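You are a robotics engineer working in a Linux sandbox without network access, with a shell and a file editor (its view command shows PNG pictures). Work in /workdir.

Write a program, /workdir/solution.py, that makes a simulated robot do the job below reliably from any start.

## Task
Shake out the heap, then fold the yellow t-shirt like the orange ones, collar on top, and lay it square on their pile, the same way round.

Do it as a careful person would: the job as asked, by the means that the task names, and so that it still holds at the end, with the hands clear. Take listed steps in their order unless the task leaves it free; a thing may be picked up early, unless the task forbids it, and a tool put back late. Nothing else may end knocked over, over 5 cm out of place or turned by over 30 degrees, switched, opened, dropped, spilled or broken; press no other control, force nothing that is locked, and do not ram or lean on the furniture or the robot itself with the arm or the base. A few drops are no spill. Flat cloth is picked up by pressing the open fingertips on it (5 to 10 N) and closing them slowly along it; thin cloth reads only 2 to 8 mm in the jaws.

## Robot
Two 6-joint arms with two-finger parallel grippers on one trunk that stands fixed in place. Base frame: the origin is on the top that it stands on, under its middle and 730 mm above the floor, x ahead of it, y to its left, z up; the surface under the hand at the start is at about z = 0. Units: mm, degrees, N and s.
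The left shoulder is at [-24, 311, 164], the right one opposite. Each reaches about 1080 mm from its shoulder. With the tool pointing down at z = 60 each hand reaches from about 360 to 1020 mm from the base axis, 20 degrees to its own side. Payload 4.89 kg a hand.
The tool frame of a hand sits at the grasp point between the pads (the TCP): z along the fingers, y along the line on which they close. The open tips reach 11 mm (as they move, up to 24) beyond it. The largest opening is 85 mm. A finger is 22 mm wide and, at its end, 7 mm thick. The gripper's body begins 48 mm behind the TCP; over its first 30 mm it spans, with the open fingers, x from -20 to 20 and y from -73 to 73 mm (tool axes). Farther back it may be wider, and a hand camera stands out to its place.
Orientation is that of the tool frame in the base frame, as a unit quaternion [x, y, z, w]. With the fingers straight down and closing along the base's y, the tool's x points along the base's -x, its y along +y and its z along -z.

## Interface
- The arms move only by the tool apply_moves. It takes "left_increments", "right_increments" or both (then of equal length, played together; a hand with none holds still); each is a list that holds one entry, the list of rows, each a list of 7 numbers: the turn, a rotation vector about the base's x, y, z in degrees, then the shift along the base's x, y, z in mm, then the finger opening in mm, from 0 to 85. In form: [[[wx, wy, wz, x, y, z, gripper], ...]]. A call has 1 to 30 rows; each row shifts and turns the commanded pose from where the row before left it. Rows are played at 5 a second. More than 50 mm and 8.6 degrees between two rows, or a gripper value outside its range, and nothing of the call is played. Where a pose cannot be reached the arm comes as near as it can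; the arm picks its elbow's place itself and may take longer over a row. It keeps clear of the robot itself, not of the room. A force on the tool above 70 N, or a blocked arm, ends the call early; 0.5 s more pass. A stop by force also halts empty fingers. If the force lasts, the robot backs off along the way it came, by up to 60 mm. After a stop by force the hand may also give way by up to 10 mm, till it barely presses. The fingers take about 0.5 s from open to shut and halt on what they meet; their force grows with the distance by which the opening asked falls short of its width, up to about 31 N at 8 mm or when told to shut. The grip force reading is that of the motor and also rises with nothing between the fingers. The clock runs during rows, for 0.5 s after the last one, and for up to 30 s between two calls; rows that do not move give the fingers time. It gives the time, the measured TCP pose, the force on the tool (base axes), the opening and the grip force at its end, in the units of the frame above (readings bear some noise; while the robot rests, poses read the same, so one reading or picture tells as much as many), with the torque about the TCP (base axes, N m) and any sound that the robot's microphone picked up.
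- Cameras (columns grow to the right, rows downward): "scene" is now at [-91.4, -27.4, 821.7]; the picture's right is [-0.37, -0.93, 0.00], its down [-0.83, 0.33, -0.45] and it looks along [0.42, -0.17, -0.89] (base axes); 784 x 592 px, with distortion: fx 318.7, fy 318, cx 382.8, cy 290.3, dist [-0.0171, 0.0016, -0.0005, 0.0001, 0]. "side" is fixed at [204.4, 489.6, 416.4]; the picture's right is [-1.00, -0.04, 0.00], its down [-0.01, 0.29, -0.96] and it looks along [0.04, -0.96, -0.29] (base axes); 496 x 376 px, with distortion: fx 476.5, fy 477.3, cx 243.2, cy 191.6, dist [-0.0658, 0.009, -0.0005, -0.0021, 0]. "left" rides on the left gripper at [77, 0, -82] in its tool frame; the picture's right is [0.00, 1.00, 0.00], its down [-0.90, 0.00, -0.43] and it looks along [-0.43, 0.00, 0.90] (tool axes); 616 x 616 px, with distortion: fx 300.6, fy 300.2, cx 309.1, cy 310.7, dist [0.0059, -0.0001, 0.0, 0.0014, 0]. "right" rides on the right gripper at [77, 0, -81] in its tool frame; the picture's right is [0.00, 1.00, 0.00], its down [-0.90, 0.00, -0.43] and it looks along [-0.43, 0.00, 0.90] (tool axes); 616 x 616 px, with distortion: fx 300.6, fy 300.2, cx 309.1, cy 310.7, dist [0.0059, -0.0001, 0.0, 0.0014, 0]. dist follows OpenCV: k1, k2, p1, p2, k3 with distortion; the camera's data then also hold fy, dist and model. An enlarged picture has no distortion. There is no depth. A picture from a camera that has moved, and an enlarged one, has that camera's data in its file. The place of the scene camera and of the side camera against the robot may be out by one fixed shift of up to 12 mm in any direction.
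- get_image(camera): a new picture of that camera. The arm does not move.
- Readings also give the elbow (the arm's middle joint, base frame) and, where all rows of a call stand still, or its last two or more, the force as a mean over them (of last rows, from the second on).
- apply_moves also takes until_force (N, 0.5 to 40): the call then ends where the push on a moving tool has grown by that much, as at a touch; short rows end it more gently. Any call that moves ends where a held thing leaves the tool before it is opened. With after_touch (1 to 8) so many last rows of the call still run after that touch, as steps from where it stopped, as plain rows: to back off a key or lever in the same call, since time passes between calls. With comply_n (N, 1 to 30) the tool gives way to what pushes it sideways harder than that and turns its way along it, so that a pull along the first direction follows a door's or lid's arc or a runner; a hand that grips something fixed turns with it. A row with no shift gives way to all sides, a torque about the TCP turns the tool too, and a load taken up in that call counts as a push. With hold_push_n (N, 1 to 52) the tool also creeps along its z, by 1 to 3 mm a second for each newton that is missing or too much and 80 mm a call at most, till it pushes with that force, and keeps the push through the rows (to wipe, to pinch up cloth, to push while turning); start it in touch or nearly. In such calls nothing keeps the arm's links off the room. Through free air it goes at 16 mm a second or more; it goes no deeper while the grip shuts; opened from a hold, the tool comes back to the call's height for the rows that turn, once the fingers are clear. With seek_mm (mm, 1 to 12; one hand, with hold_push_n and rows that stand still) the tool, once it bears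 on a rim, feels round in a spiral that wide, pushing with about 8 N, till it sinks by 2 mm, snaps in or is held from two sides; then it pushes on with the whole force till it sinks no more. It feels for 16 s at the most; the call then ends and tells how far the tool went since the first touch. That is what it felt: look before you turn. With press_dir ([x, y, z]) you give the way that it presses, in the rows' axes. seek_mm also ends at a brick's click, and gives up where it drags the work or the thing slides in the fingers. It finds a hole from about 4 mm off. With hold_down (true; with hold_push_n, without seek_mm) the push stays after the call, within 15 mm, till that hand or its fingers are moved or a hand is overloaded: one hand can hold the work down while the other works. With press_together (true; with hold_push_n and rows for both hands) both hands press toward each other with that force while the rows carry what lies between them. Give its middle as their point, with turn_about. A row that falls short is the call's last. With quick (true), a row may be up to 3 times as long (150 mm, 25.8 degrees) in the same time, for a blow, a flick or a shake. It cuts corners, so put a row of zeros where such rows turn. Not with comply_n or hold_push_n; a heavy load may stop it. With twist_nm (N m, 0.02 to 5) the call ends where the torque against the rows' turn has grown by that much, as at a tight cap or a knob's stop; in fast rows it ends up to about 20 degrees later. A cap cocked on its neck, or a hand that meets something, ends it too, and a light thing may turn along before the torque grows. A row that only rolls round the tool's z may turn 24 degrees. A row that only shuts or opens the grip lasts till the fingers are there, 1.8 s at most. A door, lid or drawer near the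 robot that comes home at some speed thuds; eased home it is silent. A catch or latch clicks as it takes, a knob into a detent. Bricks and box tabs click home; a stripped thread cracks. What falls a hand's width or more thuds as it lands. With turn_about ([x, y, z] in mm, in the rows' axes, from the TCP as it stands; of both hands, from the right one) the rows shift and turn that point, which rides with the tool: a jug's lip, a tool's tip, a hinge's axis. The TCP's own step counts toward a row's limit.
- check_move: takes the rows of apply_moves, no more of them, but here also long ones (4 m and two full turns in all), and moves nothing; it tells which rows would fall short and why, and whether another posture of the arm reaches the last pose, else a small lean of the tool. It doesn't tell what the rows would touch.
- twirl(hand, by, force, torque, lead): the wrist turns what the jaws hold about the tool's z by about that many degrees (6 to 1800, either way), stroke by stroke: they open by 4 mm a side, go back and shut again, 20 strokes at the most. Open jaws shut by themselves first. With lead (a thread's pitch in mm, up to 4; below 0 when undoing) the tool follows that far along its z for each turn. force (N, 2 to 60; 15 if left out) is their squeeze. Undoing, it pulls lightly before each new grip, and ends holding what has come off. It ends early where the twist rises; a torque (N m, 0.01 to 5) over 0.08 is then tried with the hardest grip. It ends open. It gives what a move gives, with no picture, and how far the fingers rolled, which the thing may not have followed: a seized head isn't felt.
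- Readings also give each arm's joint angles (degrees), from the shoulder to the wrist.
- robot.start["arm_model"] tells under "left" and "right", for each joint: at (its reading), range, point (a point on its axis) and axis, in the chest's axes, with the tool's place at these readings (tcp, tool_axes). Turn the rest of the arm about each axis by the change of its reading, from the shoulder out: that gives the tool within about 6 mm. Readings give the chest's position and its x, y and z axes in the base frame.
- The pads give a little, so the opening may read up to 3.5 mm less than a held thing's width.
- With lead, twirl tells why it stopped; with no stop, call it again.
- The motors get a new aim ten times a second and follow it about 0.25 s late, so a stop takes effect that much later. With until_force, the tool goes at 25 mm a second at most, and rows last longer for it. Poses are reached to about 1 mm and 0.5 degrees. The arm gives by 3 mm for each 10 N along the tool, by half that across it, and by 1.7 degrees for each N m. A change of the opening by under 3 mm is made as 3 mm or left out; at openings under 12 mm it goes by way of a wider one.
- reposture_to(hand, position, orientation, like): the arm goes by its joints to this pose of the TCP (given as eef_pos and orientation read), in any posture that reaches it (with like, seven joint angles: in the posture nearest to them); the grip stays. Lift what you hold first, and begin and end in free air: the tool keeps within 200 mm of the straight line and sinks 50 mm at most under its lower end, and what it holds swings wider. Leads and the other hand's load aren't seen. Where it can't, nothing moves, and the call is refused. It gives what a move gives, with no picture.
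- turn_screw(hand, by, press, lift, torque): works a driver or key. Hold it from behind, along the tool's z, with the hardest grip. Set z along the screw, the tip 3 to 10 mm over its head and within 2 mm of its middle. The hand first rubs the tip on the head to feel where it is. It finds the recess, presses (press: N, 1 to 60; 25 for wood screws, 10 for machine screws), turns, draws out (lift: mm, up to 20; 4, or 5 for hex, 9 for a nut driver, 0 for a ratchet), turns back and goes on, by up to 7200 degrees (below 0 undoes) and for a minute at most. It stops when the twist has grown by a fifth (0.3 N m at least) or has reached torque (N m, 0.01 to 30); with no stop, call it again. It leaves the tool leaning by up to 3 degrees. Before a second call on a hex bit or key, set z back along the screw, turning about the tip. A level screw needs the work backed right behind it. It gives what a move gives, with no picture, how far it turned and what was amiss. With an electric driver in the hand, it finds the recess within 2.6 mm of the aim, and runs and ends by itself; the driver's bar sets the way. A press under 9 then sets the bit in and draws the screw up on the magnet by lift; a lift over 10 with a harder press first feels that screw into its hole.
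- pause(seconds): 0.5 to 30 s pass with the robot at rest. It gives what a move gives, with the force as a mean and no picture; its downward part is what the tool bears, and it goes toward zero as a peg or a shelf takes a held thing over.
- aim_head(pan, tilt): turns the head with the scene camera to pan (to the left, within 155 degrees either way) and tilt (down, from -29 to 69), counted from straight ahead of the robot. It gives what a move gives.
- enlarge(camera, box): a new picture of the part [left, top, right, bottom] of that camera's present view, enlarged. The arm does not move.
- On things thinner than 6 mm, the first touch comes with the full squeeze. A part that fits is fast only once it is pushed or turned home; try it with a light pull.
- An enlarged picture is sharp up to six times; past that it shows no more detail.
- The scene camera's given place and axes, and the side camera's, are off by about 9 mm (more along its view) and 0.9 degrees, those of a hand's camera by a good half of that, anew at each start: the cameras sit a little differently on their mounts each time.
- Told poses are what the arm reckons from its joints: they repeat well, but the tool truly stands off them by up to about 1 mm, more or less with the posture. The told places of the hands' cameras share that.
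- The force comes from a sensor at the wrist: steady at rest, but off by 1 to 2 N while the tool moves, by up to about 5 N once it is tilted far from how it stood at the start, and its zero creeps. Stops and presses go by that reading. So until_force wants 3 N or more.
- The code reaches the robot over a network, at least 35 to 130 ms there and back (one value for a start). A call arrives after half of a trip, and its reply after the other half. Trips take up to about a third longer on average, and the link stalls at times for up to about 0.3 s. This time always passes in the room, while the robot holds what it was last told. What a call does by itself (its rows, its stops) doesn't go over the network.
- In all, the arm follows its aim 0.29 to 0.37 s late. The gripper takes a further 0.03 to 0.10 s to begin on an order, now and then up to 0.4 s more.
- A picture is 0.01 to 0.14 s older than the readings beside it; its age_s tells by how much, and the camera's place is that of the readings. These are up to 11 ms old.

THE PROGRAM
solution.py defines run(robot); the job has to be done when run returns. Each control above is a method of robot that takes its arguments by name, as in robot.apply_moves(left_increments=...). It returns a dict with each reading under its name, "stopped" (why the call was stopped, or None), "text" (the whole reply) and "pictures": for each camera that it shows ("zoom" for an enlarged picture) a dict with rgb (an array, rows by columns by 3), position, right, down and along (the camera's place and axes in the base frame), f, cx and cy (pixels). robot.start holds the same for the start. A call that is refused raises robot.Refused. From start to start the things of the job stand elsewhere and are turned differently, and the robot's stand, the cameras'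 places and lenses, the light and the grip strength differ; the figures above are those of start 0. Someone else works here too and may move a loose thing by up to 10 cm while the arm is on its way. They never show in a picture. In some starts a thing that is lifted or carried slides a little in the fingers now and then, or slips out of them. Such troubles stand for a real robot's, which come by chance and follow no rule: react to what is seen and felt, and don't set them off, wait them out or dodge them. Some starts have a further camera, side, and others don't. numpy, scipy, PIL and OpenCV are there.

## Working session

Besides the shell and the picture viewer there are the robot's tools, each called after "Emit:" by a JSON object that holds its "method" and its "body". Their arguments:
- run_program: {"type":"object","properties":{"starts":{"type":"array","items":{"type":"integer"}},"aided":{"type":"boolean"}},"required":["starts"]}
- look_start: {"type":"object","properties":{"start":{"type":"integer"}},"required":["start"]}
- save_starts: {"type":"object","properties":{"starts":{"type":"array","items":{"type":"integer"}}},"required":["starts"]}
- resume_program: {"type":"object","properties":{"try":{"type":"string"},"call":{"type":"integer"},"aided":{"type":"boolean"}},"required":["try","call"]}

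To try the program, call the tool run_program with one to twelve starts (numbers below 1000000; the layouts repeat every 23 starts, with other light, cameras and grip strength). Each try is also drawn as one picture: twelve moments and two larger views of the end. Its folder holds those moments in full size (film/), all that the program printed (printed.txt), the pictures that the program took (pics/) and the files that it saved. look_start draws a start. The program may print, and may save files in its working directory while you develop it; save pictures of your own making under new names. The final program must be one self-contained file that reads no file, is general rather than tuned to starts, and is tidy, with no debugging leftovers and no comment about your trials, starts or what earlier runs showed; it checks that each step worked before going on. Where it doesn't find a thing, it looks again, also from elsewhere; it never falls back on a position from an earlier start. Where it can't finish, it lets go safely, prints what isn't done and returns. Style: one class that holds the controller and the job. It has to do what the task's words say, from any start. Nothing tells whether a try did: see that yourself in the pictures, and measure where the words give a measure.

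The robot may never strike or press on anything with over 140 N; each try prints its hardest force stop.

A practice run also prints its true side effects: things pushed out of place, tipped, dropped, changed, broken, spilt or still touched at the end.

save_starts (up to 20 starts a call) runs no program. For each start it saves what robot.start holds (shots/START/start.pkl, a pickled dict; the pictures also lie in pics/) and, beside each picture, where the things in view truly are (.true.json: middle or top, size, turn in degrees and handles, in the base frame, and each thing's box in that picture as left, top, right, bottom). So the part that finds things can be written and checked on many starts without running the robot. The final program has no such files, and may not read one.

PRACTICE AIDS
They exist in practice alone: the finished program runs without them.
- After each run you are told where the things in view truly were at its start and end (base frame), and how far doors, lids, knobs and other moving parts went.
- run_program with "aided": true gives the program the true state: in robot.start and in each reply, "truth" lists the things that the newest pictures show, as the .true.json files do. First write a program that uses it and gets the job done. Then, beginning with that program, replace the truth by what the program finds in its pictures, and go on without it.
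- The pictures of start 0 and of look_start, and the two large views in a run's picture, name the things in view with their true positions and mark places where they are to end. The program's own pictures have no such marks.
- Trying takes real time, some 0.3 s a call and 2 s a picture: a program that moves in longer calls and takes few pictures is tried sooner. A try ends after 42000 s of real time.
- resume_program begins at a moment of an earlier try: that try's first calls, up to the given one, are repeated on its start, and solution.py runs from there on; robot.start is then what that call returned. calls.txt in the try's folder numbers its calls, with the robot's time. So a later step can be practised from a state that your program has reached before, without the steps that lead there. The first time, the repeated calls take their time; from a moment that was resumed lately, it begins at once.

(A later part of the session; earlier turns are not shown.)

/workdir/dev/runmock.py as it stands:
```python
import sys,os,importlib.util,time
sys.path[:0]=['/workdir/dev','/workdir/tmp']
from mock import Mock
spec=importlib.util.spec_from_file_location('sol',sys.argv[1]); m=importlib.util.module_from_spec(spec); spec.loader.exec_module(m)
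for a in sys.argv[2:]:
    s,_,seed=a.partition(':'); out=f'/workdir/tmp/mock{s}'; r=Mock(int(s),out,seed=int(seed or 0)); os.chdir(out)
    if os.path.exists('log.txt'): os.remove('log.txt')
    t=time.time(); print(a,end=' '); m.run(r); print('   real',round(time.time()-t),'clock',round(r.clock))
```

```bash
cd /workdir; head -40 runs/022_start12033/calls.txt | cut -c1-260; ls tmp dev
```

```text
1 1.3 s aim_head
2 2.9 s apply_moves
3 3.0 s get_image
4 3.2 s get_image
5 5.7 s apply_moves
6 5.8 s get_image
7 8.4 s apply_moves
8 8.5 s get_image
9 10.3 s apply_moves
10 10.3 s get_image
11 13.0 s apply_moves
12 13.1 s get_image
13 15.3 s apply_moves
14 15.4 s get_image
15 15.6 s get_image
16 17.9 s apply_moves
17 21.2 s apply_moves
18 28.0 s apply_moves
19 35.3 s apply_moves
20 35.4 s get_image
21 37.5 s apply_moves
22 39.1 s apply_moves
23 41.8 s apply_moves
24 43.1 s apply_moves
25 51.2 s apply_moves
26 51.3 s get_image
27 54.3 s apply_moves
28 56.8 s apply_moves
29 60.0 s apply_moves
30 65.9 s apply_moves
31 73.6 s apply_moves
32 73.7 s get_image
33 76.4 s apply_moves
34 79.5 s apply_moves
35 85.4 s apply_moves
36 87.5 s apply_moves
37 92.5 s apply_moves
38 96.1 s apply_moves
39 99.2 s apply_moves
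40 99.3 s get_image
dev:
__pycache__
build.py
ctl.py
ctl_014.py
ctl_017.py
ctl_018.py
ctl_019.py
ctl_020.py
e1.py
e10.py
e11.py
e12.py
e2.py
e3.py
e4.py
e5.py
e6.py
e7.py
e8.py
e9.py
final.py
final_022.py
head.py
head_019.py
head_020.py
ids.py
job.py
job_010.py
job_014.py
job_017.py
job_018.py
job_019.py
job_020.py
job_old.py
layouts.json
lib0.py
log.py
m.sh
match.py
match_014.py
match_020.py
mock.py
runmock.py
survey.py
survey_019.py
survey_020.py

tmp:
a.txt
ax.py
b.txt
ch1.py
ch2.py
ch3.py
ch4.py
ch5.py
ch6.py
ch7.py
ch8.py
chain.py
chk.npz
chk.py
chk2.py
chk3.py
chk4.py
common.py
cp.py
dur.py
endcrop.py
ends.png
ends.py
fin.py
fin2.py
fin3.py
final0.py
full.py
geo.py
hold2.py
holds.py
late.py
late2.py
late3.py
late4.py
leans.py
lib.py
loc1.py
looks.py
looks2.py
looks3.py
looks4.py
m1.png
m2.png
mock0
mock1
mock11
mock13
mock19
mock2
mock22
mock27
mock28
mock31
mock4
mock41
mock5
mock7
mock9
mont.py
mv.py
o1.py
pile1.py
pile2.py
pile3.py
pk.py
plan1.py
plan2.py
plan3.py
plan4.py
plans_late.json
polish.py
prof.py
reach_pile.py
redo.py
same.py
side.py
sidev.py
sol.py
sol_new.py
st1.py
stages.py
t1.py
t2.py
tips.py
tr1.py
trans.py
v1.py
v2.py
v3.py
v4.py
v5.py
v6.py
v7.py
v8.py
v9.py
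waistmap.py
wy.py
```

```bash
cd /workdir; cat > tmp/seq.py <<'E'
import sys,glob,re,json,numpy as np
for d in sorted(glob.glob('runs/019_*')+glob.glob('runs/021_*')):
    out=[];t=0
    for l in open(d+'/log.txt'):
        m=re.match(r'#\d+ t=([\d.]+)',l)
        if m: t=float(m.group(1))
        if l.startswith('trailing'): out.append('L%d'%float(l.split()[-1]))
        elif l.startswith('span'): out.append('s%d'%float(l.split()[-1]))
        elif l.startswith('match'): out.append('m%s'%l.split()[1])
        elif l.startswith('== '): out.append('|%s@%d'%(l.split()[1][:7],t))
        elif l.lower().startswith('trouble'): out.append('!'+l.strip()[8:40])
    s=int(d.split('start')[1])
    print(d[5:],'lay',s%23,' '.join(out),'END',t)
E
python3 tmp/seq.py; grep -m3 truth runs/021_start27/log.txt | tail -1 | cut -c1-1500
```

```text
019_start1 lay 1 m206 |shake_o@15 L330 L494 L482 L484 L443 L463 |spread@138 s504 m448 |spread@163 s392 m671 |fold_si@186 s447 |stack@198 |check_p@219 END 224.4
019_start11 lay 11 m248 |shake_o@15 L479 L395 L374 L399 L370 L430 |spread@118 s508 m602 |spread@142 s365 m731 |fold_si@167 s435 |stack@179 |check_p@200 END 205.5
019_start13 lay 13 m233 |shake_o@14 L336 L493 L474 L428 L446 L493 |spread@146 s531 m1096 |spread@172 s399 m1166 |fold_si@195 s465 |stack@209 |check_p@229 END 234.3
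019_start14 lay 14 m247 |shake_o@16 L289 L467 L505 |spread@87 s545 m846 |spread@113 s400 m851 |fold_si@138 s444 |stack@150 |check_p@167 END 172.2
019_start16 lay 16 m240 |shake_o@16 L290 L451 L470 L496 |spread@107 s543 m1114 |spread@135 s407 m1333 |fold_si@161 s463 m517 |shake_o@173 L467 L456 L441 L441 L449 L462 |spread@288 s522 m697 END 314.8
019_start19 lay 19 m232 |shake_o@14 L374 L525 |spread@55 s586 m762 |spread@83 s398 m865 |fold_si@110 s436 |stack@123 |check_p@141 END 145.1
019_start21 lay 21 m228 |shake_o@16 L379 L480 L528 |spread@81 s559 m842 |spread@108 s389 m751 |fold_si@134 s443 |stack@147 |check_p@168 END 177.1
019_start22 lay 22 m233 |shake_o@14 L280 L454 L501 |spread@87 s547 m738 |spread@112 s397 m1155 |fold_si@142 s445 |stack@154 |check_p@171 END 175.7
019_start3 lay 3 m220 |shake_o@14 L369 L396 L466 L504 |spread@95 s528 m1139 |spread@119 s400 m1292 |fold_si@144 s459 |stack@156 |check_p@172 END 177.4
019_start4 lay 4 m190 |shake_o@14 L321 L471 L467 L479 L498 |spread@118 s541 m627 |shake_o@131 L517 |spread@158 s547 m489 |spread@183 s410 m595 |fold_si@208 s438 |stack@219 |check_p@236 END 240.3
019_start6 lay 6 m233 |shake_o@15 L457 L478 L463 L470 L444 L462 |spread@155 s482 m545 |spread@179 s412 m1009 |fold_si@207 s460 |stack@220 |check_p@241 END 245.8
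019_start7 lay 7 m229 |shake_o@15 L369 L470 L543 |spread@80 s575 m906 |spread@106 s400 m949 |fold_si@133 s450 |stack@145 |check_p@167 END 176.7
021_start27 lay 4 m206 |shake_o@16 L323 L535 |spread@59 s585 m471 |spread@79 s373 m540 |shake_o@94 L496 L471 L489 |spread@158 s514 m636 |shake_o@170 L521 |spread@197 s564 m698 |spread@219 s362 m776 |spread@242 s385 m696 |fold_si@259 s447 |stack@271 |check_p@287 !the shirt on the pile is not fol |set_dow@291 m382 |shake_o@292 L465 L501 |spread@340 s530 m871 |spread@366 s381 m740 |fold_si@388 s450 |stack@400 |check_p@415 END 419.6
021_start28 lay 5 m228 |shake_o@16 L291 L498 |spread@68 s540 m1000 |spread@95 s377 m963 |fold_si@121 s471 |unfold@133 |spread@145 s471 m904 |fold_si@170 s459 |stack@182 |check_p@204 END 209.0
021_start31 lay 8 m244 |shake_o@15 L387 L465 L541 |spread@79 s574 m909 |spread@115 s416 m1134 |fold_si@141 s460 |stack@153 |check_p@174 !FORCED redo |set_dow@178 m498 |shake_o@180 L473 L529 |spread@233 s576 m1072 |spread@261 s392 m959 |shake_o@274 L511 |spread@306 s537 m585 |spread@328 s416 m843 |fold_si@351 s459 |stack@364 |check_p@386 !the shirt does not lie square on |set_dow@389 m458 END 391.2
021_start32 lay 9 m233 |shake_o@16 L351 L505 |spread@60 s553 m1089 |spread@88 s354 m856 |spread@110 s364 m950 |spread@131 s359 m939 |fold_si@157 s446 |unfold@169 |spread@180 s431 m1021 |fold_si@204 s445 |stack@216 |check_p@233 END 237.9
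021_start33 lay 10 m251 |shake_o@15 L457 L462 L443 L465 |spread@101 s515 m334 |shake_o@115 L522 |spread@147 s567 m1041 |spread@175 s409 m689 |spread@200 s304 m677 |fold_si@225 s449 |stack@237 |check_p@259 END 265.5
021_start35 lay 12 m234 |shake_o@13 L293 L479 L485 |spread@80 s540 m860 |spread@105 s393 m935 |fold_si@129 s446 |stack@141 |check_p@158 END 162.3
021_start38 lay 15 m235 |shake_o@14 L457 L453 L490 |spread@79 s480 m337 |shake_o@91 L428 L472 L525 |spread@159 s549 m840 |spread@185 s420 m834 |fold_si@209 s444 |stack@221 |check_p@243 END 247.8
021_start40 lay 17 m231 |shake_o@16 L453 L411 L404 L423 L502 |spread@121 s542 m1063 |spread@148 s373 m1058 |fold_si@175 s449 |stack@187 |check_p@203 END 208.1
021_start41 lay 18 m227 |shake_o@15 L378 L481 L499 |spread@77 s551 m855 |spread@105 s369 m833 |fold_si@132 s446 |stack@144 |check_p@165 !FORCED redo |set_dow@169 m446 |shake_o@170 L476 L470 L468 L489 |spread@270 s537 m1032 |spread@297 s407 m1190 |fold_si@317 s452 |stack@328 |check_p@351 END 356.0
021_start43 lay 20 m238 |shake_o@14 L377 L471 L533 |spread@78 s566 m800 |spread@106 s400 m917 |fold_si@127 s446 |stack@138 |check_p@160 END 165.2
021_start46 lay 0 m249 |shake_o@15 L461 L483 L517 |spread@86 s553 m854 |spread@118 s404 m934 |fold_si@143 s460 |stack@155 |check_p@173 END 178.7
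021_start48 lay 2 m235 |shake_o@14 L382 L494 |spread@59 s534 m638 |spread@83 s412 m1179 |fold_si@107 s462 |stack@119 |check_p@136 END 140.8
   truth [{"name":"yellow t-shirt","centre":[113.0,-169.0,35.0],"corners":[[28.0,-131.0,10.0],[45.0,-277.0,4.0],[213.0,-197.0,6.0],[179.0,-71.0,10.0]],"top_z":128.0,"own_corners":[[109.0,-250.0,2.0],[90.0,-174.0,1.0],[211.0,-152.0,1.0],[40.0,-230.0,3.0]],"lies_open":0.17,"neck":[166.0,-78.0,2.0]},{"name":"folded orange t-shirt","centre":[75.0,197.0,37.0],"size":[215.0,244.0,21.0],"yaw":-91.0,"tilt":0,"foot_top_z":[27.0,47.0]}]
```

```bash
cd /workdir; cat > tmp/seq2.py <<'E'
import sys,glob,re,json,numpy as np
for d in sorted(glob.glob('runs/021_*')):
    out=[];t=0;last=None
    for l in open(d+'/log.txt'):
        if l.strip().startswith('truth'):
            try: tr=json.loads(l.strip()[6:])
            except Exception: continue
            y=[x for x in tr if x['name'].startswith('yellow')]
            if y: last=y[0]
        if l.startswith('match'): out.append('%.2f'%last['lies_open'])
        elif l.startswith('== '): out.append('|%s'%(l.split()[1][:7]))
    print(d[5:],' '.join(out))
    print('    ',json.dumps(last))
E
python3 tmp/seq2.py
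```

```text
021_start27 0.17 |shake_o |spread 0.53 |spread 0.57 |shake_o |spread 0.50 |shake_o |spread 0.54 |spread 0.71 |spread 0.74 |fold_si |stack |check_p |set_dow 0.27 |shake_o |spread 0.52 |spread 0.73 |fold_si |stack |check_p
     {"name": "yellow t-shirt", "centre": [63.0, 194.0, 60.0], "corners": [[-49.0, 126.0, 63.0], [146.0, 65.0, 66.0], [181.0, 283.0, 61.0], [-33.0, 304.0, 79.0]], "top_z": 86.0, "own_corners": [[180.0, 235.0, 55.0], [160.0, 111.0, 56.0], [138.0, 202.0, 53.0], [93.0, 145.0, 61.0]], "lies_open": 0.27, "neck": [179.0, 187.0, 53.0]}
021_start28 0.17 |shake_o |spread 0.64 |spread 0.83 |fold_si |unfold |spread 0.67 |fold_si |stack |check_p
     {"name": "yellow t-shirt", "centre": [236.0, 141.0, 59.0], "corners": [[116.0, 214.0, 67.0], [140.0, 37.0, 64.0], [362.0, 51.0, 70.0], [333.0, 253.0, 85.0]], "top_z": 86.0, "own_corners": [[338.0, 222.0, 59.0], [357.0, 103.0, 55.0], [265.0, 197.0, 61.0], [305.0, 117.0, 54.0]], "lies_open": 0.27, "neck": [355.0, 152.0, 52.0]}
021_start31 0.17 |shake_o |spread 0.67 |spread 0.83 |fold_si |stack |check_p |set_dow 0.28 |shake_o |spread 0.67 |spread 0.81 |shake_o |spread 0.60 |spread 0.81 |fold_si |stack |check_p |set_dow 0.30
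     {"name": "yellow t-shirt", "centre": [223.0, 216.0, 58.0], "corners": [[108.0, 131.0, 65.0], [338.0, 101.0, 44.0], [327.0, 332.0, 61.0], [121.0, 321.0, 72.0]], "top_z": 84.0, "own_corners": [[323.0, 265.0, 58.0], [347.0, 124.0, 52.0], [269.0, 227.0, 60.0], [305.0, 243.0, 56.0]], "lies_open": 0.3, "neck": [340.0, 191.0, 52.0]}
021_start32 0.17 |shake_o |spread 0.59 |spread 0.77 |spread 0.85 |spread 0.90 |fold_si |unfold |spread 0.77 |fold_si |stack |check_p
     {"name": "yellow t-shirt", "centre": [229.0, 204.0, 60.0], "corners": [[100.0, 268.0, 81.0], [148.0, 88.0, 67.0], [360.0, 123.0, 72.0], [306.0, 335.0, 41.0]], "top_z": 83.0, "own_corners": [[329.0, 279.0, 58.0], [361.0, 172.0, 60.0], [272.0, 259.0, 61.0], [275.0, 206.0, 53.0]], "lies_open": 0.27, "neck": [341.0, 231.0, 53.0]}
021_start33 0.17 |shake_o |spread 0.38 |shake_o |spread 0.59 |spread 0.81 |spread 0.82 |fold_si |stack |check_p
     {"name": "yellow t-shirt", "centre": [242.0, 131.0, 62.0], "corners": [[132.0, 220.0, 70.0], [133.0, 41.0, 72.0], [350.0, 28.0, 55.0], [349.0, 233.0, 68.0]], "top_z": 85.0, "own_corners": [[356.0, 172.0, 55.0], [356.0, 97.0, 60.0], [284.0, 188.0, 68.0], [300.0, 100.0, 59.0]], "lies_open": 0.26, "neck": [361.0, 126.0, 54.0]}
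021_start35 0.17 |shake_o |spread 0.60 |spread 0.84 |fold_si |stack |check_p
     {"name": "yellow t-shirt", "centre": [234.0, 157.0, 61.0], "corners": [[119.0, 242.0, 69.0], [134.0, 50.0, 67.0], [347.0, 61.0, 54.0], [335.0, 276.0, 46.0]], "top_z": 87.0, "own_corners": [[348.0, 214.0, 58.0], [349.0, 89.0, 62.0], [274.0, 177.0, 75.0], [288.0, 134.0, 53.0]], "lies_open": 0.27, "neck": [350.0, 167.0, 52.0]}
021_start38 0.17 |shake_o |spread 0.51 |shake_o |spread 0.70 |spread 0.82 |fold_si |stack |check_p
     {"name": "yellow t-shirt", "centre": [214.0, 191.0, 60.0], "corners": [[102.0, 279.0, 83.0], [108.0, 77.0, 56.0], [315.0, 77.0, 68.0], [306.0, 299.0, 58.0]], "top_z": 90.0, "own_corners": [[314.0, 260.0, 58.0], [318.0, 140.0, 60.0], [265.0, 216.0, 73.0], [274.0, 245.0, 65.0]], "lies_open": 0.28, "neck": [333.0, 198.0, 50.0]}
021_start40 0.17 |shake_o |spread 0.60 |spread 0.87 |fold_si |stack |check_p
     {"name": "yellow t-shirt", "centre": [232.0, 185.0, 60.0], "corners": [[116.0, 95.0, 57.0], [334.0, 69.0, 63.0], [333.0, 306.0, 38.0], [132.0, 283.0, 73.0]], "top_z": 83.0, "own_corners": [[348.0, 271.0, 55.0], [339.0, 126.0, 57.0], [296.0, 172.0, 58.0], [286.0, 139.0, 66.0]], "lies_open": 0.28, "neck": [348.0, 168.0, 53.0]}
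021_start41 0.17 |shake_o |spread 0.66 |spread 0.78 |fold_si |stack |check_p |set_dow 0.28 |shake_o |spread 0.67 |spread 0.89 |fold_si |stack |check_p
     {"name": "yellow t-shirt", "centre": [126.0, 205.0, 60.0], "corners": [[14.0, 121.0, 67.0], [213.0, 80.0, 57.0], [252.0, 315.0, 56.0], [33.0, 306.0, 83.0]], "top_z": 92.0, "own_corners": [[259.0, 284.0, 61.0], [232.0, 145.0, 57.0], [180.0, 205.0, 53.0], [172.0, 184.0, 66.0]], "lies_open": 0.28, "neck": [244.0, 187.0, 52.0]}
021_start43 0.17 |shake_o |spread 0.66 |spread 0.83 |fold_si |stack |check_p
     {"name": "yellow t-shirt", "centre": [216.0, 205.0, 59.0], "corners": [[106.0, 286.0, 75.0], [113.0, 108.0, 68.0], [331.0, 105.0, 52.0], [317.0, 330.0, 46.0]], "top_z": 87.0, "own_corners": [[327.0, 283.0, 57.0], [329.0, 199.0, 56.0], [247.0, 249.0, 59.0], [258.0, 147.0, 67.0]], "lies_open": 0.27, "neck": [340.0, 205.0, 54.0]}
021_start46 0.17 |shake_o |spread 0.60 |spread 0.80 |fold_si |stack |check_p
     {"name": "yellow t-shirt", "centre": [236.0, 125.0, 60.0], "corners": [[123.0, 205.0, 65.0], [130.0, 40.0, 67.0], [353.0, 16.0, 55.0], [347.0, 232.0, 52.0]], "top_z": 82.0, "own_corners": [[352.0, 161.0, 55.0], [359.0, 67.0, 58.0], [274.0, 187.0, 70.0], [278.0, 86.0, 55.0]], "lies_open": 0.26, "neck": [357.0, 129.0, 54.0]}
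021_start48 0.17 |shake_o |spread 0.51 |spread 0.92 |fold_si |stack |check_p
     {"name": "yellow t-shirt", "centre": [268.0, 104.0, 60.0], "corners": [[160.0, 196.0, 75.0], [158.0, 15.0, 71.0], [386.0, 4.0, 44.0], [375.0, 218.0, 57.0]], "top_z": 81.0, "own_corners": [[374.0, 164.0, 62.0], [386.0, 67.0, 59.0], [315.0, 114.0, 58.0], [308.0, 101.0, 75.0]], "lies_open": 0.28, "neck": [386.0, 100.0, 55.0]}
```

```bash
cd /workdir; cat > tmp/seq3.py <<'E'
import sys,glob,re,json,numpy as np
# what is held / trails in each string-out (aided logs)
for d in sorted(glob.glob('runs/021_*')):
    print(d); last=None; hand=None
    for l in open(d+'/log.txt'):
        s=l.strip()
        if s.startswith('truth'):
            try: tr=json.loads(s[6:])
            except Exception: continue
            y=[x for x in tr if x['name'].startswith('yellow')]
            if y: last=y[0]
        if s.startswith('right ['):
            hand=np.array(json.loads(s[6:s.index(']')+1])[:2]); gap=s.split()[-1]
        if s.startswith('trailing'):
            tip=np.array(json.loads(s[9:s.index(']')+1])); L=float(s.split()[-1])
            oc=np.array(last['own_corners'])[:,:2]; nk=np.array(last['neck'][:2])
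            P=np.vstack([oc,nk])
            print('   L%3d gap %4s  from hand'%(L,gap),np.linalg.norm(P-hand,axis=1).round().astype(int),' from tip',np.linalg.norm(P-tip,axis=1).round().astype(int),'open',last['lies_open'],'top',last['top_z'])
        if s.startswith('span'): print('      ',s)
        if s.startswith('match'): print('      ',s.split()[:2])
E
python3 tmp/seq3.py | grep -v span | head -150
```

```text
runs/021_start27
       ['match', '206']
   L323 gap  6.6  from hand [ 92 151 310 163 247]  from tip [243 206  17 189  77] open 0.23 top 83.0
   L535 gap  3.5  from hand [533 285  12 481 259]  from tip [  7 261 524 164 277] open 0.35 top 48.0
       ['match', '471']
       ['match', '540']
   L496 gap  2.8  from hand [237  13 351 501 448]  from tip [297 488 147  65 147] open 0.44 top 47.0
   L471 gap  3.5  from hand [385 461 292 111  36]  from tip [115  17 180 367 436] open 0.35 top 50.0
   L489 gap  3.8  from hand [287  10 366 479 464]  from tip [206 480 152 214  40] open 0.43 top 41.0
       ['match', '636']
   L521 gap  3.8  from hand [347 511 485   4 245]  from tip [174  11  56 519 276] open 0.45 top 48.0
       ['match', '698']
       ['match', '776']
       ['match', '696']
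       ['match', '382']
   L465 gap  3.8  from hand [456 351  74 306  40]  from tip [ 16 115 396 205 432] open 0.35 top 53.0
   L501 gap  3.5  from hand [  2 260 513 226 436]  from tip [499 258  28 283 139] open 0.4 top 50.0
       ['match', '871']
       ['match', '740']
runs/021_start28
       ['match', '228']
   L291 gap  4.8  from hand [288 199 169 225  65]  from tip [  4 104 126 180 227] open 0.24 top 80.0
   L498 gap  3.9  from hand [ 17 270 499 296 402]  from tip [482 237   6 203 128] open 0.4 top 43.0
       ['match', '1000']
       ['match', '963']
       ['match', '904']
runs/021_start31
       ['match', '244']
   L387 gap  7.4  from hand [162 103   2 323 232]  from tip [244 290 389  74 178] open 0.34 top 56.0
   L465 gap  4.3  from hand [361 469 325  23  82]  from tip [262   3 210 444 440] open 0.48 top 55.0
   L541 gap  3.1  from hand [314  16 354 537 457]  from tip [361 532 264  13 213] open 0.44 top 44.0
       ['match', '909']
       ['match', '1134']
       ['match', '498']
   L473 gap  4.7  from hand [472 357  90 300  65]  from tip [  8 117 406 181 441] open 0.34 top 52.0
   L529 gap  3.1  from hand [ 10 313 533 266 413]  from tip [520 303  13 266 117] open 0.38 top 43.0
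       ['match', '1072']
       ['match', '959']
   L511 gap  3.5  from hand [451 513 275 187  22]  from tip [ 64   2 249 327 491] open 0.36 top 45.0
       ['match', '585']
       ['match', '843']
       ['match', '458']
runs/021_start32
       ['match', '233']
   L351 gap  3.2  from hand [354 244 220 240  68]  from tip [  2 127 155 194 284] open 0.27 top 65.0
   L505 gap  4.0  from hand [ 21 273 503 325 414]  from tip [485 233   7 180  92] open 0.3 top 45.0
       ['match', '1089']
       ['match', '856']
       ['match', '950']
       ['match', '939']
       ['match', '1021']
runs/021_start33
       ['match', '251']
   L457 gap  3.6  from hand [460 287  88 251  21]  from tip [  3 173 407 213 445] open 0.34 top 63.0
   L462 gap  4.0  from hand [ 19 268 411 282 425]  from tip [443 250  56 210 110] open 0.32 top 55.0
   L443 gap  6.0  from hand [447 307  35 305 115]  from tip [  8 143 410 197 406] open 0.33 top 70.0
   L465 gap  4.3  from hand [ 11 231 466 325 431]  from tip [457 237  14 164  39] open 0.37 top 53.0
       ['match', '334']
   L522 gap  4.0  from hand [277 523 490  13 252]  from tip [248   1  44 525 271] open 0.41 top 64.0
       ['match', '1041']
       ['match', '689']
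       ['match', '677']
runs/021_start35
       ['match', '234']
   L293 gap  4.4  from hand [299 199 172 222  80]  from tip [  4 124 130 202 215] open 0.25 top 83.0
   L479 gap  4.4  from hand [ 24 233 477 275 404]  from tip [456 303  18 207  76] open 0.35 top 53.0
   L485 gap  3.7  from hand [487 234   5 460 210]  from tip [  2 264 481  73 289] open 0.33 top 53.0
       ['match', '860']
       ['match', '935']
runs/021_start38
       ['match', '235']
   L457 gap  3.0  from hand [458 251  88 233  27]  from tip [  4 206 401 231 433] open 0.34 top 68.0
   L453 gap  3.0  from hand [ 21 269 445 319 428]  from tip [433 184 164 136  65] open 0.3 top 44.0
   L490 gap  3.0  from hand [483 454 184 244  30]  from tip [ 18 148 312 299 504] open 0.44 top 51.0
       ['match', '337']
   L428 gap  2.7  from hand [228  19 241 436 408]  from tip [205 421 206   9  99] open 0.33 top 65.0
   L472 gap  4.2  from hand [336 448 466  18 226]  from tip [137  54  11 472 278] open 0.39 top 53.0
   L525 gap  4.2  from hand [528 345   5 449 221]  from tip [  2 194 522  78 346] open 0.39 top 47.0
       ['match', '840']
       ['match', '834']
runs/021_start40
       ['match', '231']
   L453 gap  4.1  from hand [152 101 360 336 442]  from tip [364 389 113 118  52] open 0.33 top 46.0
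   L411 gap  3.6  from hand [411 384 154 178  22]  from tip [  3  27 260 245 400] open 0.29 top 48.0
   L404 gap  4.3  from hand [ 19  14 333 227 382]  from tip [388 415 155 186  26] open 0.33 top 55.0
   L423 gap  4.1  from hand [424 357 127 229   3]  from tip [  3  67 297 196 426] open 0.31 top 53.0
   L502 gap  3.6  from hand [ 21 270 499 292 391]  from tip [482 250   9 245 132] open 0.35 top 47.0
       ['match', '1063']
       ['match', '1058']
runs/021_start41
       ['match', '227']
   L378 gap  6.8  from hand [158 103   3 301 236]  from tip [239 279 379  83 158] open 0.33 top 58.0
   L481 gap  4.1  from hand [373 486 331  30  89]  from tip [256   4 190 456 437] open 0.5 top 50.0
   L499 gap  2.7  from hand [274  18 319 490 440]  from tip [268 482 252  21 177] open 0.42 top 45.0
       ['match', '855']
       ['match', '833']
       ['match', '446']
   L476 gap  2.7  from hand [467 390 110 306  59]  from tip [ 15  87 395 199 447] open 0.35 top 49.0
   L470 gap  3.7  from hand [ 17 258 461 262 412]  from tip [455 251  11 229 140] open 0.37 top 50.0
   L468 gap  3.7  from hand [476 238  10 459 215]  from tip [103 239 459  10 272] open 0.36 top 49.0
   L489 gap  4.4  from hand [223 490 384  12 162]  from tip [310   2 105 479 329] open 0.38 top 48.0
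       ['match', '1032']
       ['match', '1190']
runs/021_start43
       ['match', '238']
   L377 gap  8.0  from hand [162 101   1 306 236]  from tip [230 282 379  75 166] open 0.31 top 63.0
   L471 gap  4.4  from hand [363 475 330  42  95]  from tip [185   4 233 430 451] open 0.46 top 53.0
   L533 gap  2.8  from hand [318  21 367 531 478]  from tip [308 520 244   2 233] open 0.44 top 42.0
       ['match', '800']
       ['match', '917']
runs/021_start46
       ['match', '249']
   L461 gap  3.1  from hand [462 269  92 262  27]  from tip [  1 192 410 204 435] open 0.34 top 67.0
   L483 gap  4.1  from hand [ 21 277 481 344 436]  from tip [462 220  11 180  75] open 0.36 top 43.0
   L517 gap  3.7  from hand [519 289   6 426 222]  from tip [  2 233 514 173 296] open 0.35 top 50.0
       ['match', '854']
       ['match', '934']
runs/021_start48
       ['match', '235']
   L382 gap  6.8  from hand [139 106   2 306 239]  from tip [261 280 383  90 161] open 0.35 top 54.0
   L494 gap  3.2  from hand [380 495 327  46  66]  from tip [263   1 228 450 453] open 0.51 top 51.0
       ['match', '638']
       ['match', '1179']
```

```bash
cd /workdir; for d in runs/021_*; do echo "== $d"; grep -v '^#\|^   \|^pinch\|^trailing\|^span\|^match\|^sun\|^side\|^hold\|^camera\|== spread\|== shake' $d/log.txt | awk '/^pile/{p=$0;next} /== stack/{print p} {print}' | cut -c1-220; done 2>&1 | head -150
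```

```text
== runs/021_start27
face 1 0.75 0.05
fits -1 0.4300000071525574 334.2 9.99 [365.96, -350.49] None [-58.29, 128.23]
fits 1 0.0 349.39 -0.1 [192.69, -331.36] None [44.38, 134.28]
face -1 0.89 0.0
fits -1 0.8299999833106995 316.49 -2.33 [469.26, -343.03] [387.15, 53.49] [-49.1, 137.88]
fits 1 0.6200000047683716 306.24 -0.75 [288.12, -364.82] [255.73, 16.77] [45.21, 131.83]
face -1 0.84 0.0
fits -1 0.8199999928474426 334.1 2.71 [451.05, -363.09] [405.47, 46.66] [-37.79, 130.15]
fits 1 0.7200000286102295 324.28 1.91 [281.94, -376.17] [249.39, 24.7] [50.71, 121.97]
== fold_sides 259.7
box [307.13, -143.27] -91.0 [471.87, 185.64] [9.97, 8.69] -4.12
neat True
pile [71.45, 202.14] -1.76 [217.95, 197.64]
== stack 271.4
waist 8299.24 [-5, 20]
== check_pile 287.4
packet [[-1.47, 9.77], [10.54, 6.73]] 0
box [68.64, 204.27] -5.09 [226.0, 205.62] [19.01, 12.12] 8.17
TROUBLE the shirt on the pile is not folded neatly
== set_down 291.6
fits 1 0.0 365.57 2.97 None None [84.46, 117.02]
fits -1 0.25999999046325684 354.74 5.32 [234.83, -121.64] None [-72.43, 118.3]
fits 1 0.0 351.75 0.8 [359.12, 20.0] None [52.08, 128.55]
face 1 0.81 0.08
fits -1 0.7799999713897705 336.8 0.22 [349.99, -370.55] [387.55, 42.86] [-50.33, 124.65]
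fits 1 0.7300000190734863 326.57 -2.97 [165.97, -343.05] [229.0, 48.96] [56.02, 125.92]
== fold_sides 388.6
box [301.04, -146.21] -87.5 [469.21, 181.08] [11.16, 7.17] -0.28
neat True
pile [70.97, 199.7] -2.48 [218.13, 196.39]
== stack 400.2
waist 10048.22 [-10, 20]
== check_pile 415.8
packet [[-3.11, 16.64], [4.76, 5.06]] 0
box [66.79, 200.77] -9.7 [225.51, 205.94] [10.86, 10.32] -8.83
== runs/021_start28
fits -1 0.3700000047683716 324.08 3.34 [331.38, -145.28] None [-63.96, 138.17]
fits 1 0.0 330.18 -1.74 [444.46, 9.2] None [61.81, 145.27]
face 1 0.87 0.02
fits -1 0.8199999928474426 317.43 1.2 [501.88, -483.02] [532.31, -67.85] [-51.7, 148.69]
fits 1 0.27000001072883606 299.37 -5.67 [315.32, -460.22] [374.49, -79.88] [54.62, 147.03]
== fold_sides 121.1
box [421.21, -255.32] -88.0 [471.46, 190.96] [15.2, 7.82] -24.2
neat False
FORCED refold
== unfold 133.5
fits -1 0.27000001072883606 347.55 3.57 None [602.4, -39.76] [-78.36, 141.07]
fits 1 0.8700000047683716 343.33 2.68 [426.11, -468.4] [470.79, -33.61] [51.47, 142.63]
== fold_sides 170.5
box [430.13, -271.93] -92.0 [470.33, 189.72] [11.14, 5.91] 2.57
neat True
pile [237.07, 138.89] 7.85 [216.72, 194.33]
== stack 182.8
waist 988.47 [5, 10]
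== check_pile 204.6
packet [[-3.71, -3.91], [12.6, 3.9]] 0
box [239.35, 141.86] 7.86 [228.29, 197.27] [14.07, 7.64] -15.62
== runs/021_start31
face -1 1.0 0.0
fits -1 0.9200000166893005 333.83 0.32 [483.9, -402.31] [416.26, 24.65] [-51.31, 149.96]
fits 1 0.7900000214576721 331.89 -1.78 [289.58, -427.02] [264.37, 1.05] [55.64, 152.66]
== fold_sides 141.0
box [417.63, -199.71] -87.0 [481.46, 195.43] [10.93, 5.48] 1.74
neat True
pile [225.39, 211.28] -3.01 [225.52, 201.77]
== stack 153.2
waist 3425.52 [-10, 20]
== check_pile 174.6
packet [[-0.07, 9.73], [2.07, 7.75]] 0
box [222.36, 209.3] -2.23 [230.17, 209.76] [12.87, 13.14] 9.43
TROUBLE FORCED redo
== set_down 178.3
fits -1 0.0 342.54 -0.24 [320.28, 297.19] None [-62.46, 136.98]
fits 1 0.0 342.54 -0.24 [305.08, 99.92] None [55.94, 139.2]
fits -1 0.3700000047683716 374.1 8.0 [332.33, -132.73] None [-76.39, 132.9]
fits 1 0.0 338.16 -0.27 [453.23, 24.91] None [57.13, 145.42]
face 1 0.84 0.1
fits -1 0.8199999928474426 306.78 -6.71 [511.61, -416.36] [529.93, -7.78] [-56.89, 143.56]
fits 1 0.27000001072883606 298.23 0.85 [321.53, -399.03] [384.2, -21.51] [39.77, 148.98]
face 1 0.84 0.06
fits -1 0.8700000047683716 340.08 -0.98 [534.4, -412.6] [559.88, 22.34] [-62.91, 141.89]
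fits 1 0.7900000214576721 343.49 -0.35 [346.62, -372.79] [407.97, 42.24] [40.51, 129.51]
== fold_sides 351.5
box [422.79, -190.92] -88.0 [475.01, 199.11] [15.55, 9.75] 5.41
neat True
pile [224.03, 211.59] -3.95 [225.05, 201.68]
== stack 364.6
waist 3494.77 [-10, 20]
== check_pile 386.7
packet [[-4.39, 13.91], [11.05, 26.0]] 0
box [226.86, 211.17] -1.59 [231.57, 225.97] [16.5, 18.27] 26.72
TROUBLE the shirt does not lie square on the pile
== set_down 389.9
fits -1 0.0 346.65 -3.36 [332.92, 287.9] None [-76.86, 133.94]
fits 1 0.0 346.65 -3.36 [277.95, 93.16] None [45.82, 146.41]
Traceback (most recent call last):
  File "solution.py", line 1237, in run
  File "solution.py", line 1149, in run
  File "solution.py", line 1134, in work
  File "solution.py", line 1113, in next_step
  File "solution.py", line 1211, in shake_out
<run_path>.Enough

== runs/021_start32
fits -1 0.38999998569488525 315.71 4.39 [366.28, -121.38] None [-52.7, 141.4]
fits 1 0.0 336.45 1.26 [498.26, 11.01] None [55.56, 146.14]
face 1 0.8 0.11
fits -1 0.6600000262260437 290.28 0.7 [515.15, -412.09] [533.97, -29.41] [-59.19, 141.84]
fits 1 0.0 336.56 0.05 [316.54, -394.96] None [58.31, 144.78]
face 1 0.78 0.1
fits -1 0.7300000190734863 306.19 -6.27 [472.17, -409.15] [558.85, -13.01] [-55.79, 141.28]
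fits 1 0.2800000011920929 289.83 -2.51 [287.82, -371.64] [400.24, -8.97] [39.25, 150.71]
face 1 0.77 0.11
fits -1 0.8500000238418579 325.31 0.77 [480.61, -423.2] [540.15, -14.9] [-57.71, 142.46]
fits 1 0.9300000071525574 317.87 -2.81 [295.0, -404.73] [360.24, 4.14] [46.43, 149.61]
== fold_sides 157.3
box [435.78, -202.25] -93.0 [459.88, 198.86] [13.66, 4.18] 12.14
neat True
FORCED refold
== unfold 169.2
fits -1 0.3700000047683716 329.05 0.65 [608.44, -403.01] [573.92, 14.7] [-52.85, 140.11]
fits 1 0.8999999761581421 332.94 0.03 [413.54, -410.45] [420.1, 18.93] [50.81, 146.44]
== fold_sides 204.9
box [434.05, -198.58] -93.5 [466.79, 190.56] [13.85, 6.2] -1.83
neat True
pile [225.53, 204.01] 15.52 [227.72, 203.93]
== stack 216.5
waist 444.64 [-5, 25]
== check_pile 233.4
packet [[-11.97, 5.61], [19.66, 1.5]] 0
box [233.41, 206.47] 14.33 [237.31, 205.9] [17.81, 11.17] 1.53
== runs/021_start33
fits -1 0.0 352.17 0.22 [496.52, -396.59] None [-55.63, 127.24]
fits 1 0.46000000834465027 358.56 -0.53 [350.27, -271.43] None [59.81, 130.5]
face -1 0.82 0.0
face 1 0.83 0.12
fits 1 0.8199999928474426 328.82 2.97 [300.32, -471.34] [391.44, -78.64] [52.31, 121.71]
== fold_sides 225.0
box [416.93, -278.45] -91.5 [475.58, 183.99] [10.55, 3.89] 3.45
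neat True
pile [242.37, 124.54] -0.39 [222.02, 198.84]
== stack 237.2
waist 1258.62 [5, 10]
== check_pile 259.4
packet [[-6.88, -12.69], [10.74, 4.69]] 0
box [246.8, 129.89] 0.64 [231.81, 195.85] [10.64, 7.54] 5.27
== runs/021_start35
face 1 0.75 0.08
fits -1 0.7699999809265137 326.75 -4.06 [532.22, -477.0] [538.86, -65.99] [-64.28, 141.68]
```

```bash
cd /workdir; cat dev/log.py dev/ids.py dev/e12.py dev/m.sh; cat tmp/fin3.py; cat tmp/common.py; wc -l dev/mock.py dev/runmock.py tmp/chain.py
```

```text
import time, traceback, json
class Logged(ShirtFolder):
    def note(self,*a):
        with open('log.txt','a') as f: print(*[np.round(x,2).tolist() if isinstance(x,(np.ndarray,float,np.floating)) else x for x in a],file=f)
    n=0
    def call(self,name,**k):
        t=time.time(); r=super().call(name,**k); self.n+=1
        o={a:b for a,b in k.items() if 'increments' not in a and a!='quick'}
        rows=[len(b[0]) for a,b in k.items() if 'increments' in a][:1]
        text=[l for l in r.get('text','').split('\n') if l and not l.startswith(('left','right','clock','chest','head pan','truth'))]
        self.note(f"#{self.n} t={r.get('clock')} real={time.time()-t:.0f} {name} {rows} {o}", 'STOP '+str(r['stopped']) if r.get('stopped') else '', ' | '.join(text)[:400] if name=='apply_moves' else '')
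        if name=='apply_moves':
            for h in HANDS:
                if h+'_increments' in k: self.note('     ',h,self.pose(h).round().astype(int).tolist(),'F',self.force(h),'gap',self.gap(h))
        if r.get('truth') and name=='get_image':
            self.note('   truth',json.dumps([{a:b for a,b in t.items() if a!='box'} for t in r['truth'] if 'shirt' in t['name']],separators=(',',':')))
        return r
    def check_gaps(self,hand,gaps,rows):
        if gaps.min()<5:
            i=gaps.argmin(); k=int(np.argmin([p[i].min() for p in self.parts])); name=(['joint','wallx','wally','table','self','mast']+list(self.obstacles)+['arm'])[k]; j=int(self.parts[k][i].argmin())
            self.note('      tight',hand,round(float(gaps.min())),name,divmod(j,18) if name=='arm' else divmod(j,10) if name=='self' else j,'row',int(i),'of',len(rows),rows[i].round().astype(int).tolist())
        super().check_gaps(hand,gaps,rows)
    plans=[]
    def plan(self,routes):
        p=super().plan(routes); self.plans.append({h:(p[h][:,:6] if h in p else self.pose(h)[None]).round(1).tolist() for h in HANDS}); return p
    def match_pattern(self,mask):
        m=super().match_pattern(mask)
        if m: self.note('match',round(m['score']),m['frame'][0].round(),round(heading(m['frame'][1][1]),1))
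        return m
    def pinch(self,grasps,*a,**k):
        self.note('pinch',{h:g.place.round().tolist() for h,g in grasps.items()}); super().pinch(grasps,*a,**k)
    def hang(self,*a):
        r=super().hang(*a); self.note('span',r); return r
    def find_pile(self,p):
        r=super().find_pile(p); self.note('pile',*r); return r
    def align_camera(self,h,p):
        super().align_camera(h,p); self.note('camera',h,self.camera_error[h])
    def shake_and_string_out(self):
        r=super().shake_and_string_out(); self.note('trailing',*r); return r
for _n in ('shake_out','unfold','spread','fold_sides','stack','set_down','check_pile'):
    def _w(self,*a,_n=_n): self.note('==',_n,self.state['clock']); return getattr(ShirtFolder,_n)(self,*a)
    setattr(Logged,_n,_w)
IDS={0: (388.5, 381.1, 319), 1: (387.7, 350.8, 352), 2: (561.1, 366.7, 396), 3: (385.8, 510.5, 357), 4: (386.6, 340.1, 380), 5: (475.2, 357.1, 326), 6: (388.0, 424.3, 412), 7: (558.3, 405.9, 362), 8: (560.0, 379.4, 317), 9: (560.8, 485.1, 315), 10: (474.3, 414.7, 347), 11: (473.6, 468.6, 319), 12: (560.7, 330.0, 349), 13: (474.5, 461.6, 317), 14: (386.4, 329.0, 326), 15: (561.0, 474.0, 315), 16: (388.6, 340.4, 380), 17: (474.7, 381.3, 352), 18: (387.2, 309.4, 333), 19: (474.6, 337.3, 370), 20: (385.3, 453.9, 375), 21: (470.9, 440.0, 356), 22: (557.0, 455.9, 315), 23: (474.0, 334.5, 384), 24: (388.2, 374.9, 364), 25: (559.4, 346.2, 344), 27: (384.2, 311.1, 376), 28: (560.8, 373.1, 317), 31: (560.1, 507.2, 365), 32: (384.5, 453.4, 390), 33: (474.6, 377.7, 400), 35: (385.2, 460.0, 384), 38: (560.8, 333.3, 320), 40: (385.6, 457.6, 385), 41: (468.6, 509.7, 345), 43: (386.7, 478.6, 346), 46: (560.7, 337.9, 383), 48: (559.7, 434.5, 366)}
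def start_id(st):
    k=(st["left_eef_pos"][0],st["right_eef_pos"][0],round(st["pictures"]["scene"]["f"]))
    return min(IDS,key=lambda i:sum(abs(a-b) for a,b in zip(IDS[i],k)))

class Enough(Exception): pass
FORCE={28:'strip',32:'strip',31:'packet',33:'packet',41:'packet'}
class Exp(Logged):
    force_path=None
    def pic(self,c): return self.call('get_image',camera=c)['pictures'][c]
    def views(self):
        self.pic('scene')
        if 'side' in self.robot.start['pictures']: self.pic('side')
    def shake_out(self,*a):
        if self.state['clock']>340: raise Enough()
        super().shake_out(*a)
    def spread(self,*a):
        if self.state['clock']>420: raise Enough()
        super().spread(*a)
    def hang(self,m,h):
        r=super().hang(m,h)
        if h!=560: self.pic('scene')
        return r
    def carry(self,path,tilts=None):
        super().carry(path,tilts)
        if tilts: self.views()
    def set_down(self):
        self.views(); super().set_down()
    def is_neat(self,strip):
        ok=bool(super().is_neat(strip)); self.note('neat',ok)
        if self.force_path=='strip':
            self.force_path=None; self.note('FORCED refold'); return False
        return ok
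    def check_pile(self):
        super().check_pile()
        if self.force_path=='packet' and self.state['clock']<260:
            self.force_path=None; raise Trouble('FORCED redo')
def run(robot):
    f=Exp(robot); f.force_path=FORCE.get(start_id(robot.start))
    try:
        f.run(); print('end',f.state['clock'])
    except Exception as e:
        f.note(traceback.format_exc()); print('FAIL',f.state.get('clock'),repr(e)[:100])
    json.dump(f.plans,open('plans.json','w')); f.plans.clear()
#!/bin/bash
# usage: m.sh EXP starts...
cd /workdir; e=$1; shift
python3 dev/build.py tmp/sol.py head ctl survey match job log ids $e && echo "$@" | tr ' ' '\n' | OMP_NUM_THREADS=1 OPENBLAS_NUM_THREADS=1 xargs -P2 -I{} python3 dev/runmock.py tmp/sol.py {}
"""each strip that was stacked, and its packet in the true pile frame (true pile rectangle, +15 and +25 mm)"""
from common import *
mode=sys.argv[1]; ims=[];lab=[]
for d in sys.argv[2:]:
    log=open('/workdir/runs/'+d+'/log.txt').read().split('\n')
    for e in events('/workdir/runs/'+d):
        n=' '.join(e['notes'])
        if not e['file'] or e['cam'] not in m.HANDS: continue
        p=load_pic(e['file']); cam=[x for x in log if x.startswith('camera '+e['cam'])]
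        if cam: p['position']=p['position']-[*eval(cam[0].split(' ',2)[2]),0]
        if mode=='strip' and 'neat' in n and 'packet' not in n:
            b=[x for x in e['notes'] if x.startswith('box')][0]; px,py=eval(b[4:b.index(']')+1])
            ims.append(ortho(p,9,(px-150,px+150),(py-280,py+280),1.0)); lab.append(d+' '+[x for x in e['notes'] if x.startswith('neat')][0])
        if mode=='packet' and 'packet' in n:
            T=[x for x in e['notes'] if x.strip().startswith('truth')]
            if T:
                o=max([t for t in json.loads(T[0].strip()[6:]) if 'orange' in t['name']],key=lambda t:t['centre'][2]); c,a=np.array(o['centre'][:2]),o['yaw']+90
            else:
                pl=[x for x in log if x.startswith('pile')][-1]; c=np.array(eval(pl[5:pl.index(']')+1])); a=float(pl[pl.index(']')+1:].split()[0])
            S=0.7; u,v=np.meshgrid(np.arange(165,-165,-S),np.arange(165,-165,-S),indexing='ij')
            P=np.dstack([c+np.stack([u,v],-1)@m.turned(a),np.full(u.shape,60.)])
            x,y=m.ShirtFolder.project(p,P); im=cv2.remap(p['rgb'],x,y,cv2.INTER_CUBIC)[:,:,::-1].copy()
            q=lambda u,v:(int((165-v)/S),int((165-u)/S))
            for g,col in((0,(255,255,0)),(25,(0,0,255))): cv2.rectangle(im,q(122+g,107.5+g),q(-122-g,-107.5-g),col,1)
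            cv2.line(im,q(160,0),q(130,0),(255,255,0),1)
            ims.append(im); lab.append(d)
mont(ims,'/workdir/tmp/m1.png',4,480,lab)
import sys,importlib.util,json,pickle,glob,re,numpy as np,cv2
sys.path[:0]=['/workdir/dev','/workdir/tmp']
from geo import *; from mont import mont; from looks import events
spec=importlib.util.spec_from_file_location('sol','/workdir/tmp/sol.py'); m=importlib.util.module_from_spec(spec); spec.loader.exec_module(m)
LAY=json.load(open('/workdir/dev/layouts.json'))
class R:
    def __init__(s,k): s.start=pickle.load(open(f'/workdir/shots/{k if k<26 else k%23}/start.pkl','rb'))
def folder(k):
    f=m.ShirtFolder(R(k)); f.note=lambda *a:None; f.wall_x,f.wall_y=LAY[str(k%23)]['wall']
    for a,b in vars(m.Logged).items():
        if isinstance(b,(int,float)): setattr(f,a,b)
    return f
def pic(e):
    p=load_pic(e['file']); p['last_row']=455; return p
def showmap(f,im,xr,yr):
    (c0,r0),(c1,r1)=f.to_map([[xr[1],yr[1]],[xr[0],yr[0]]]).astype(int); return im[max(r0,0):r1,max(c0,0):c1]
  167 dev/mock.py
    8 dev/runmock.py
   52 tmp/chain.py
  227 total
```

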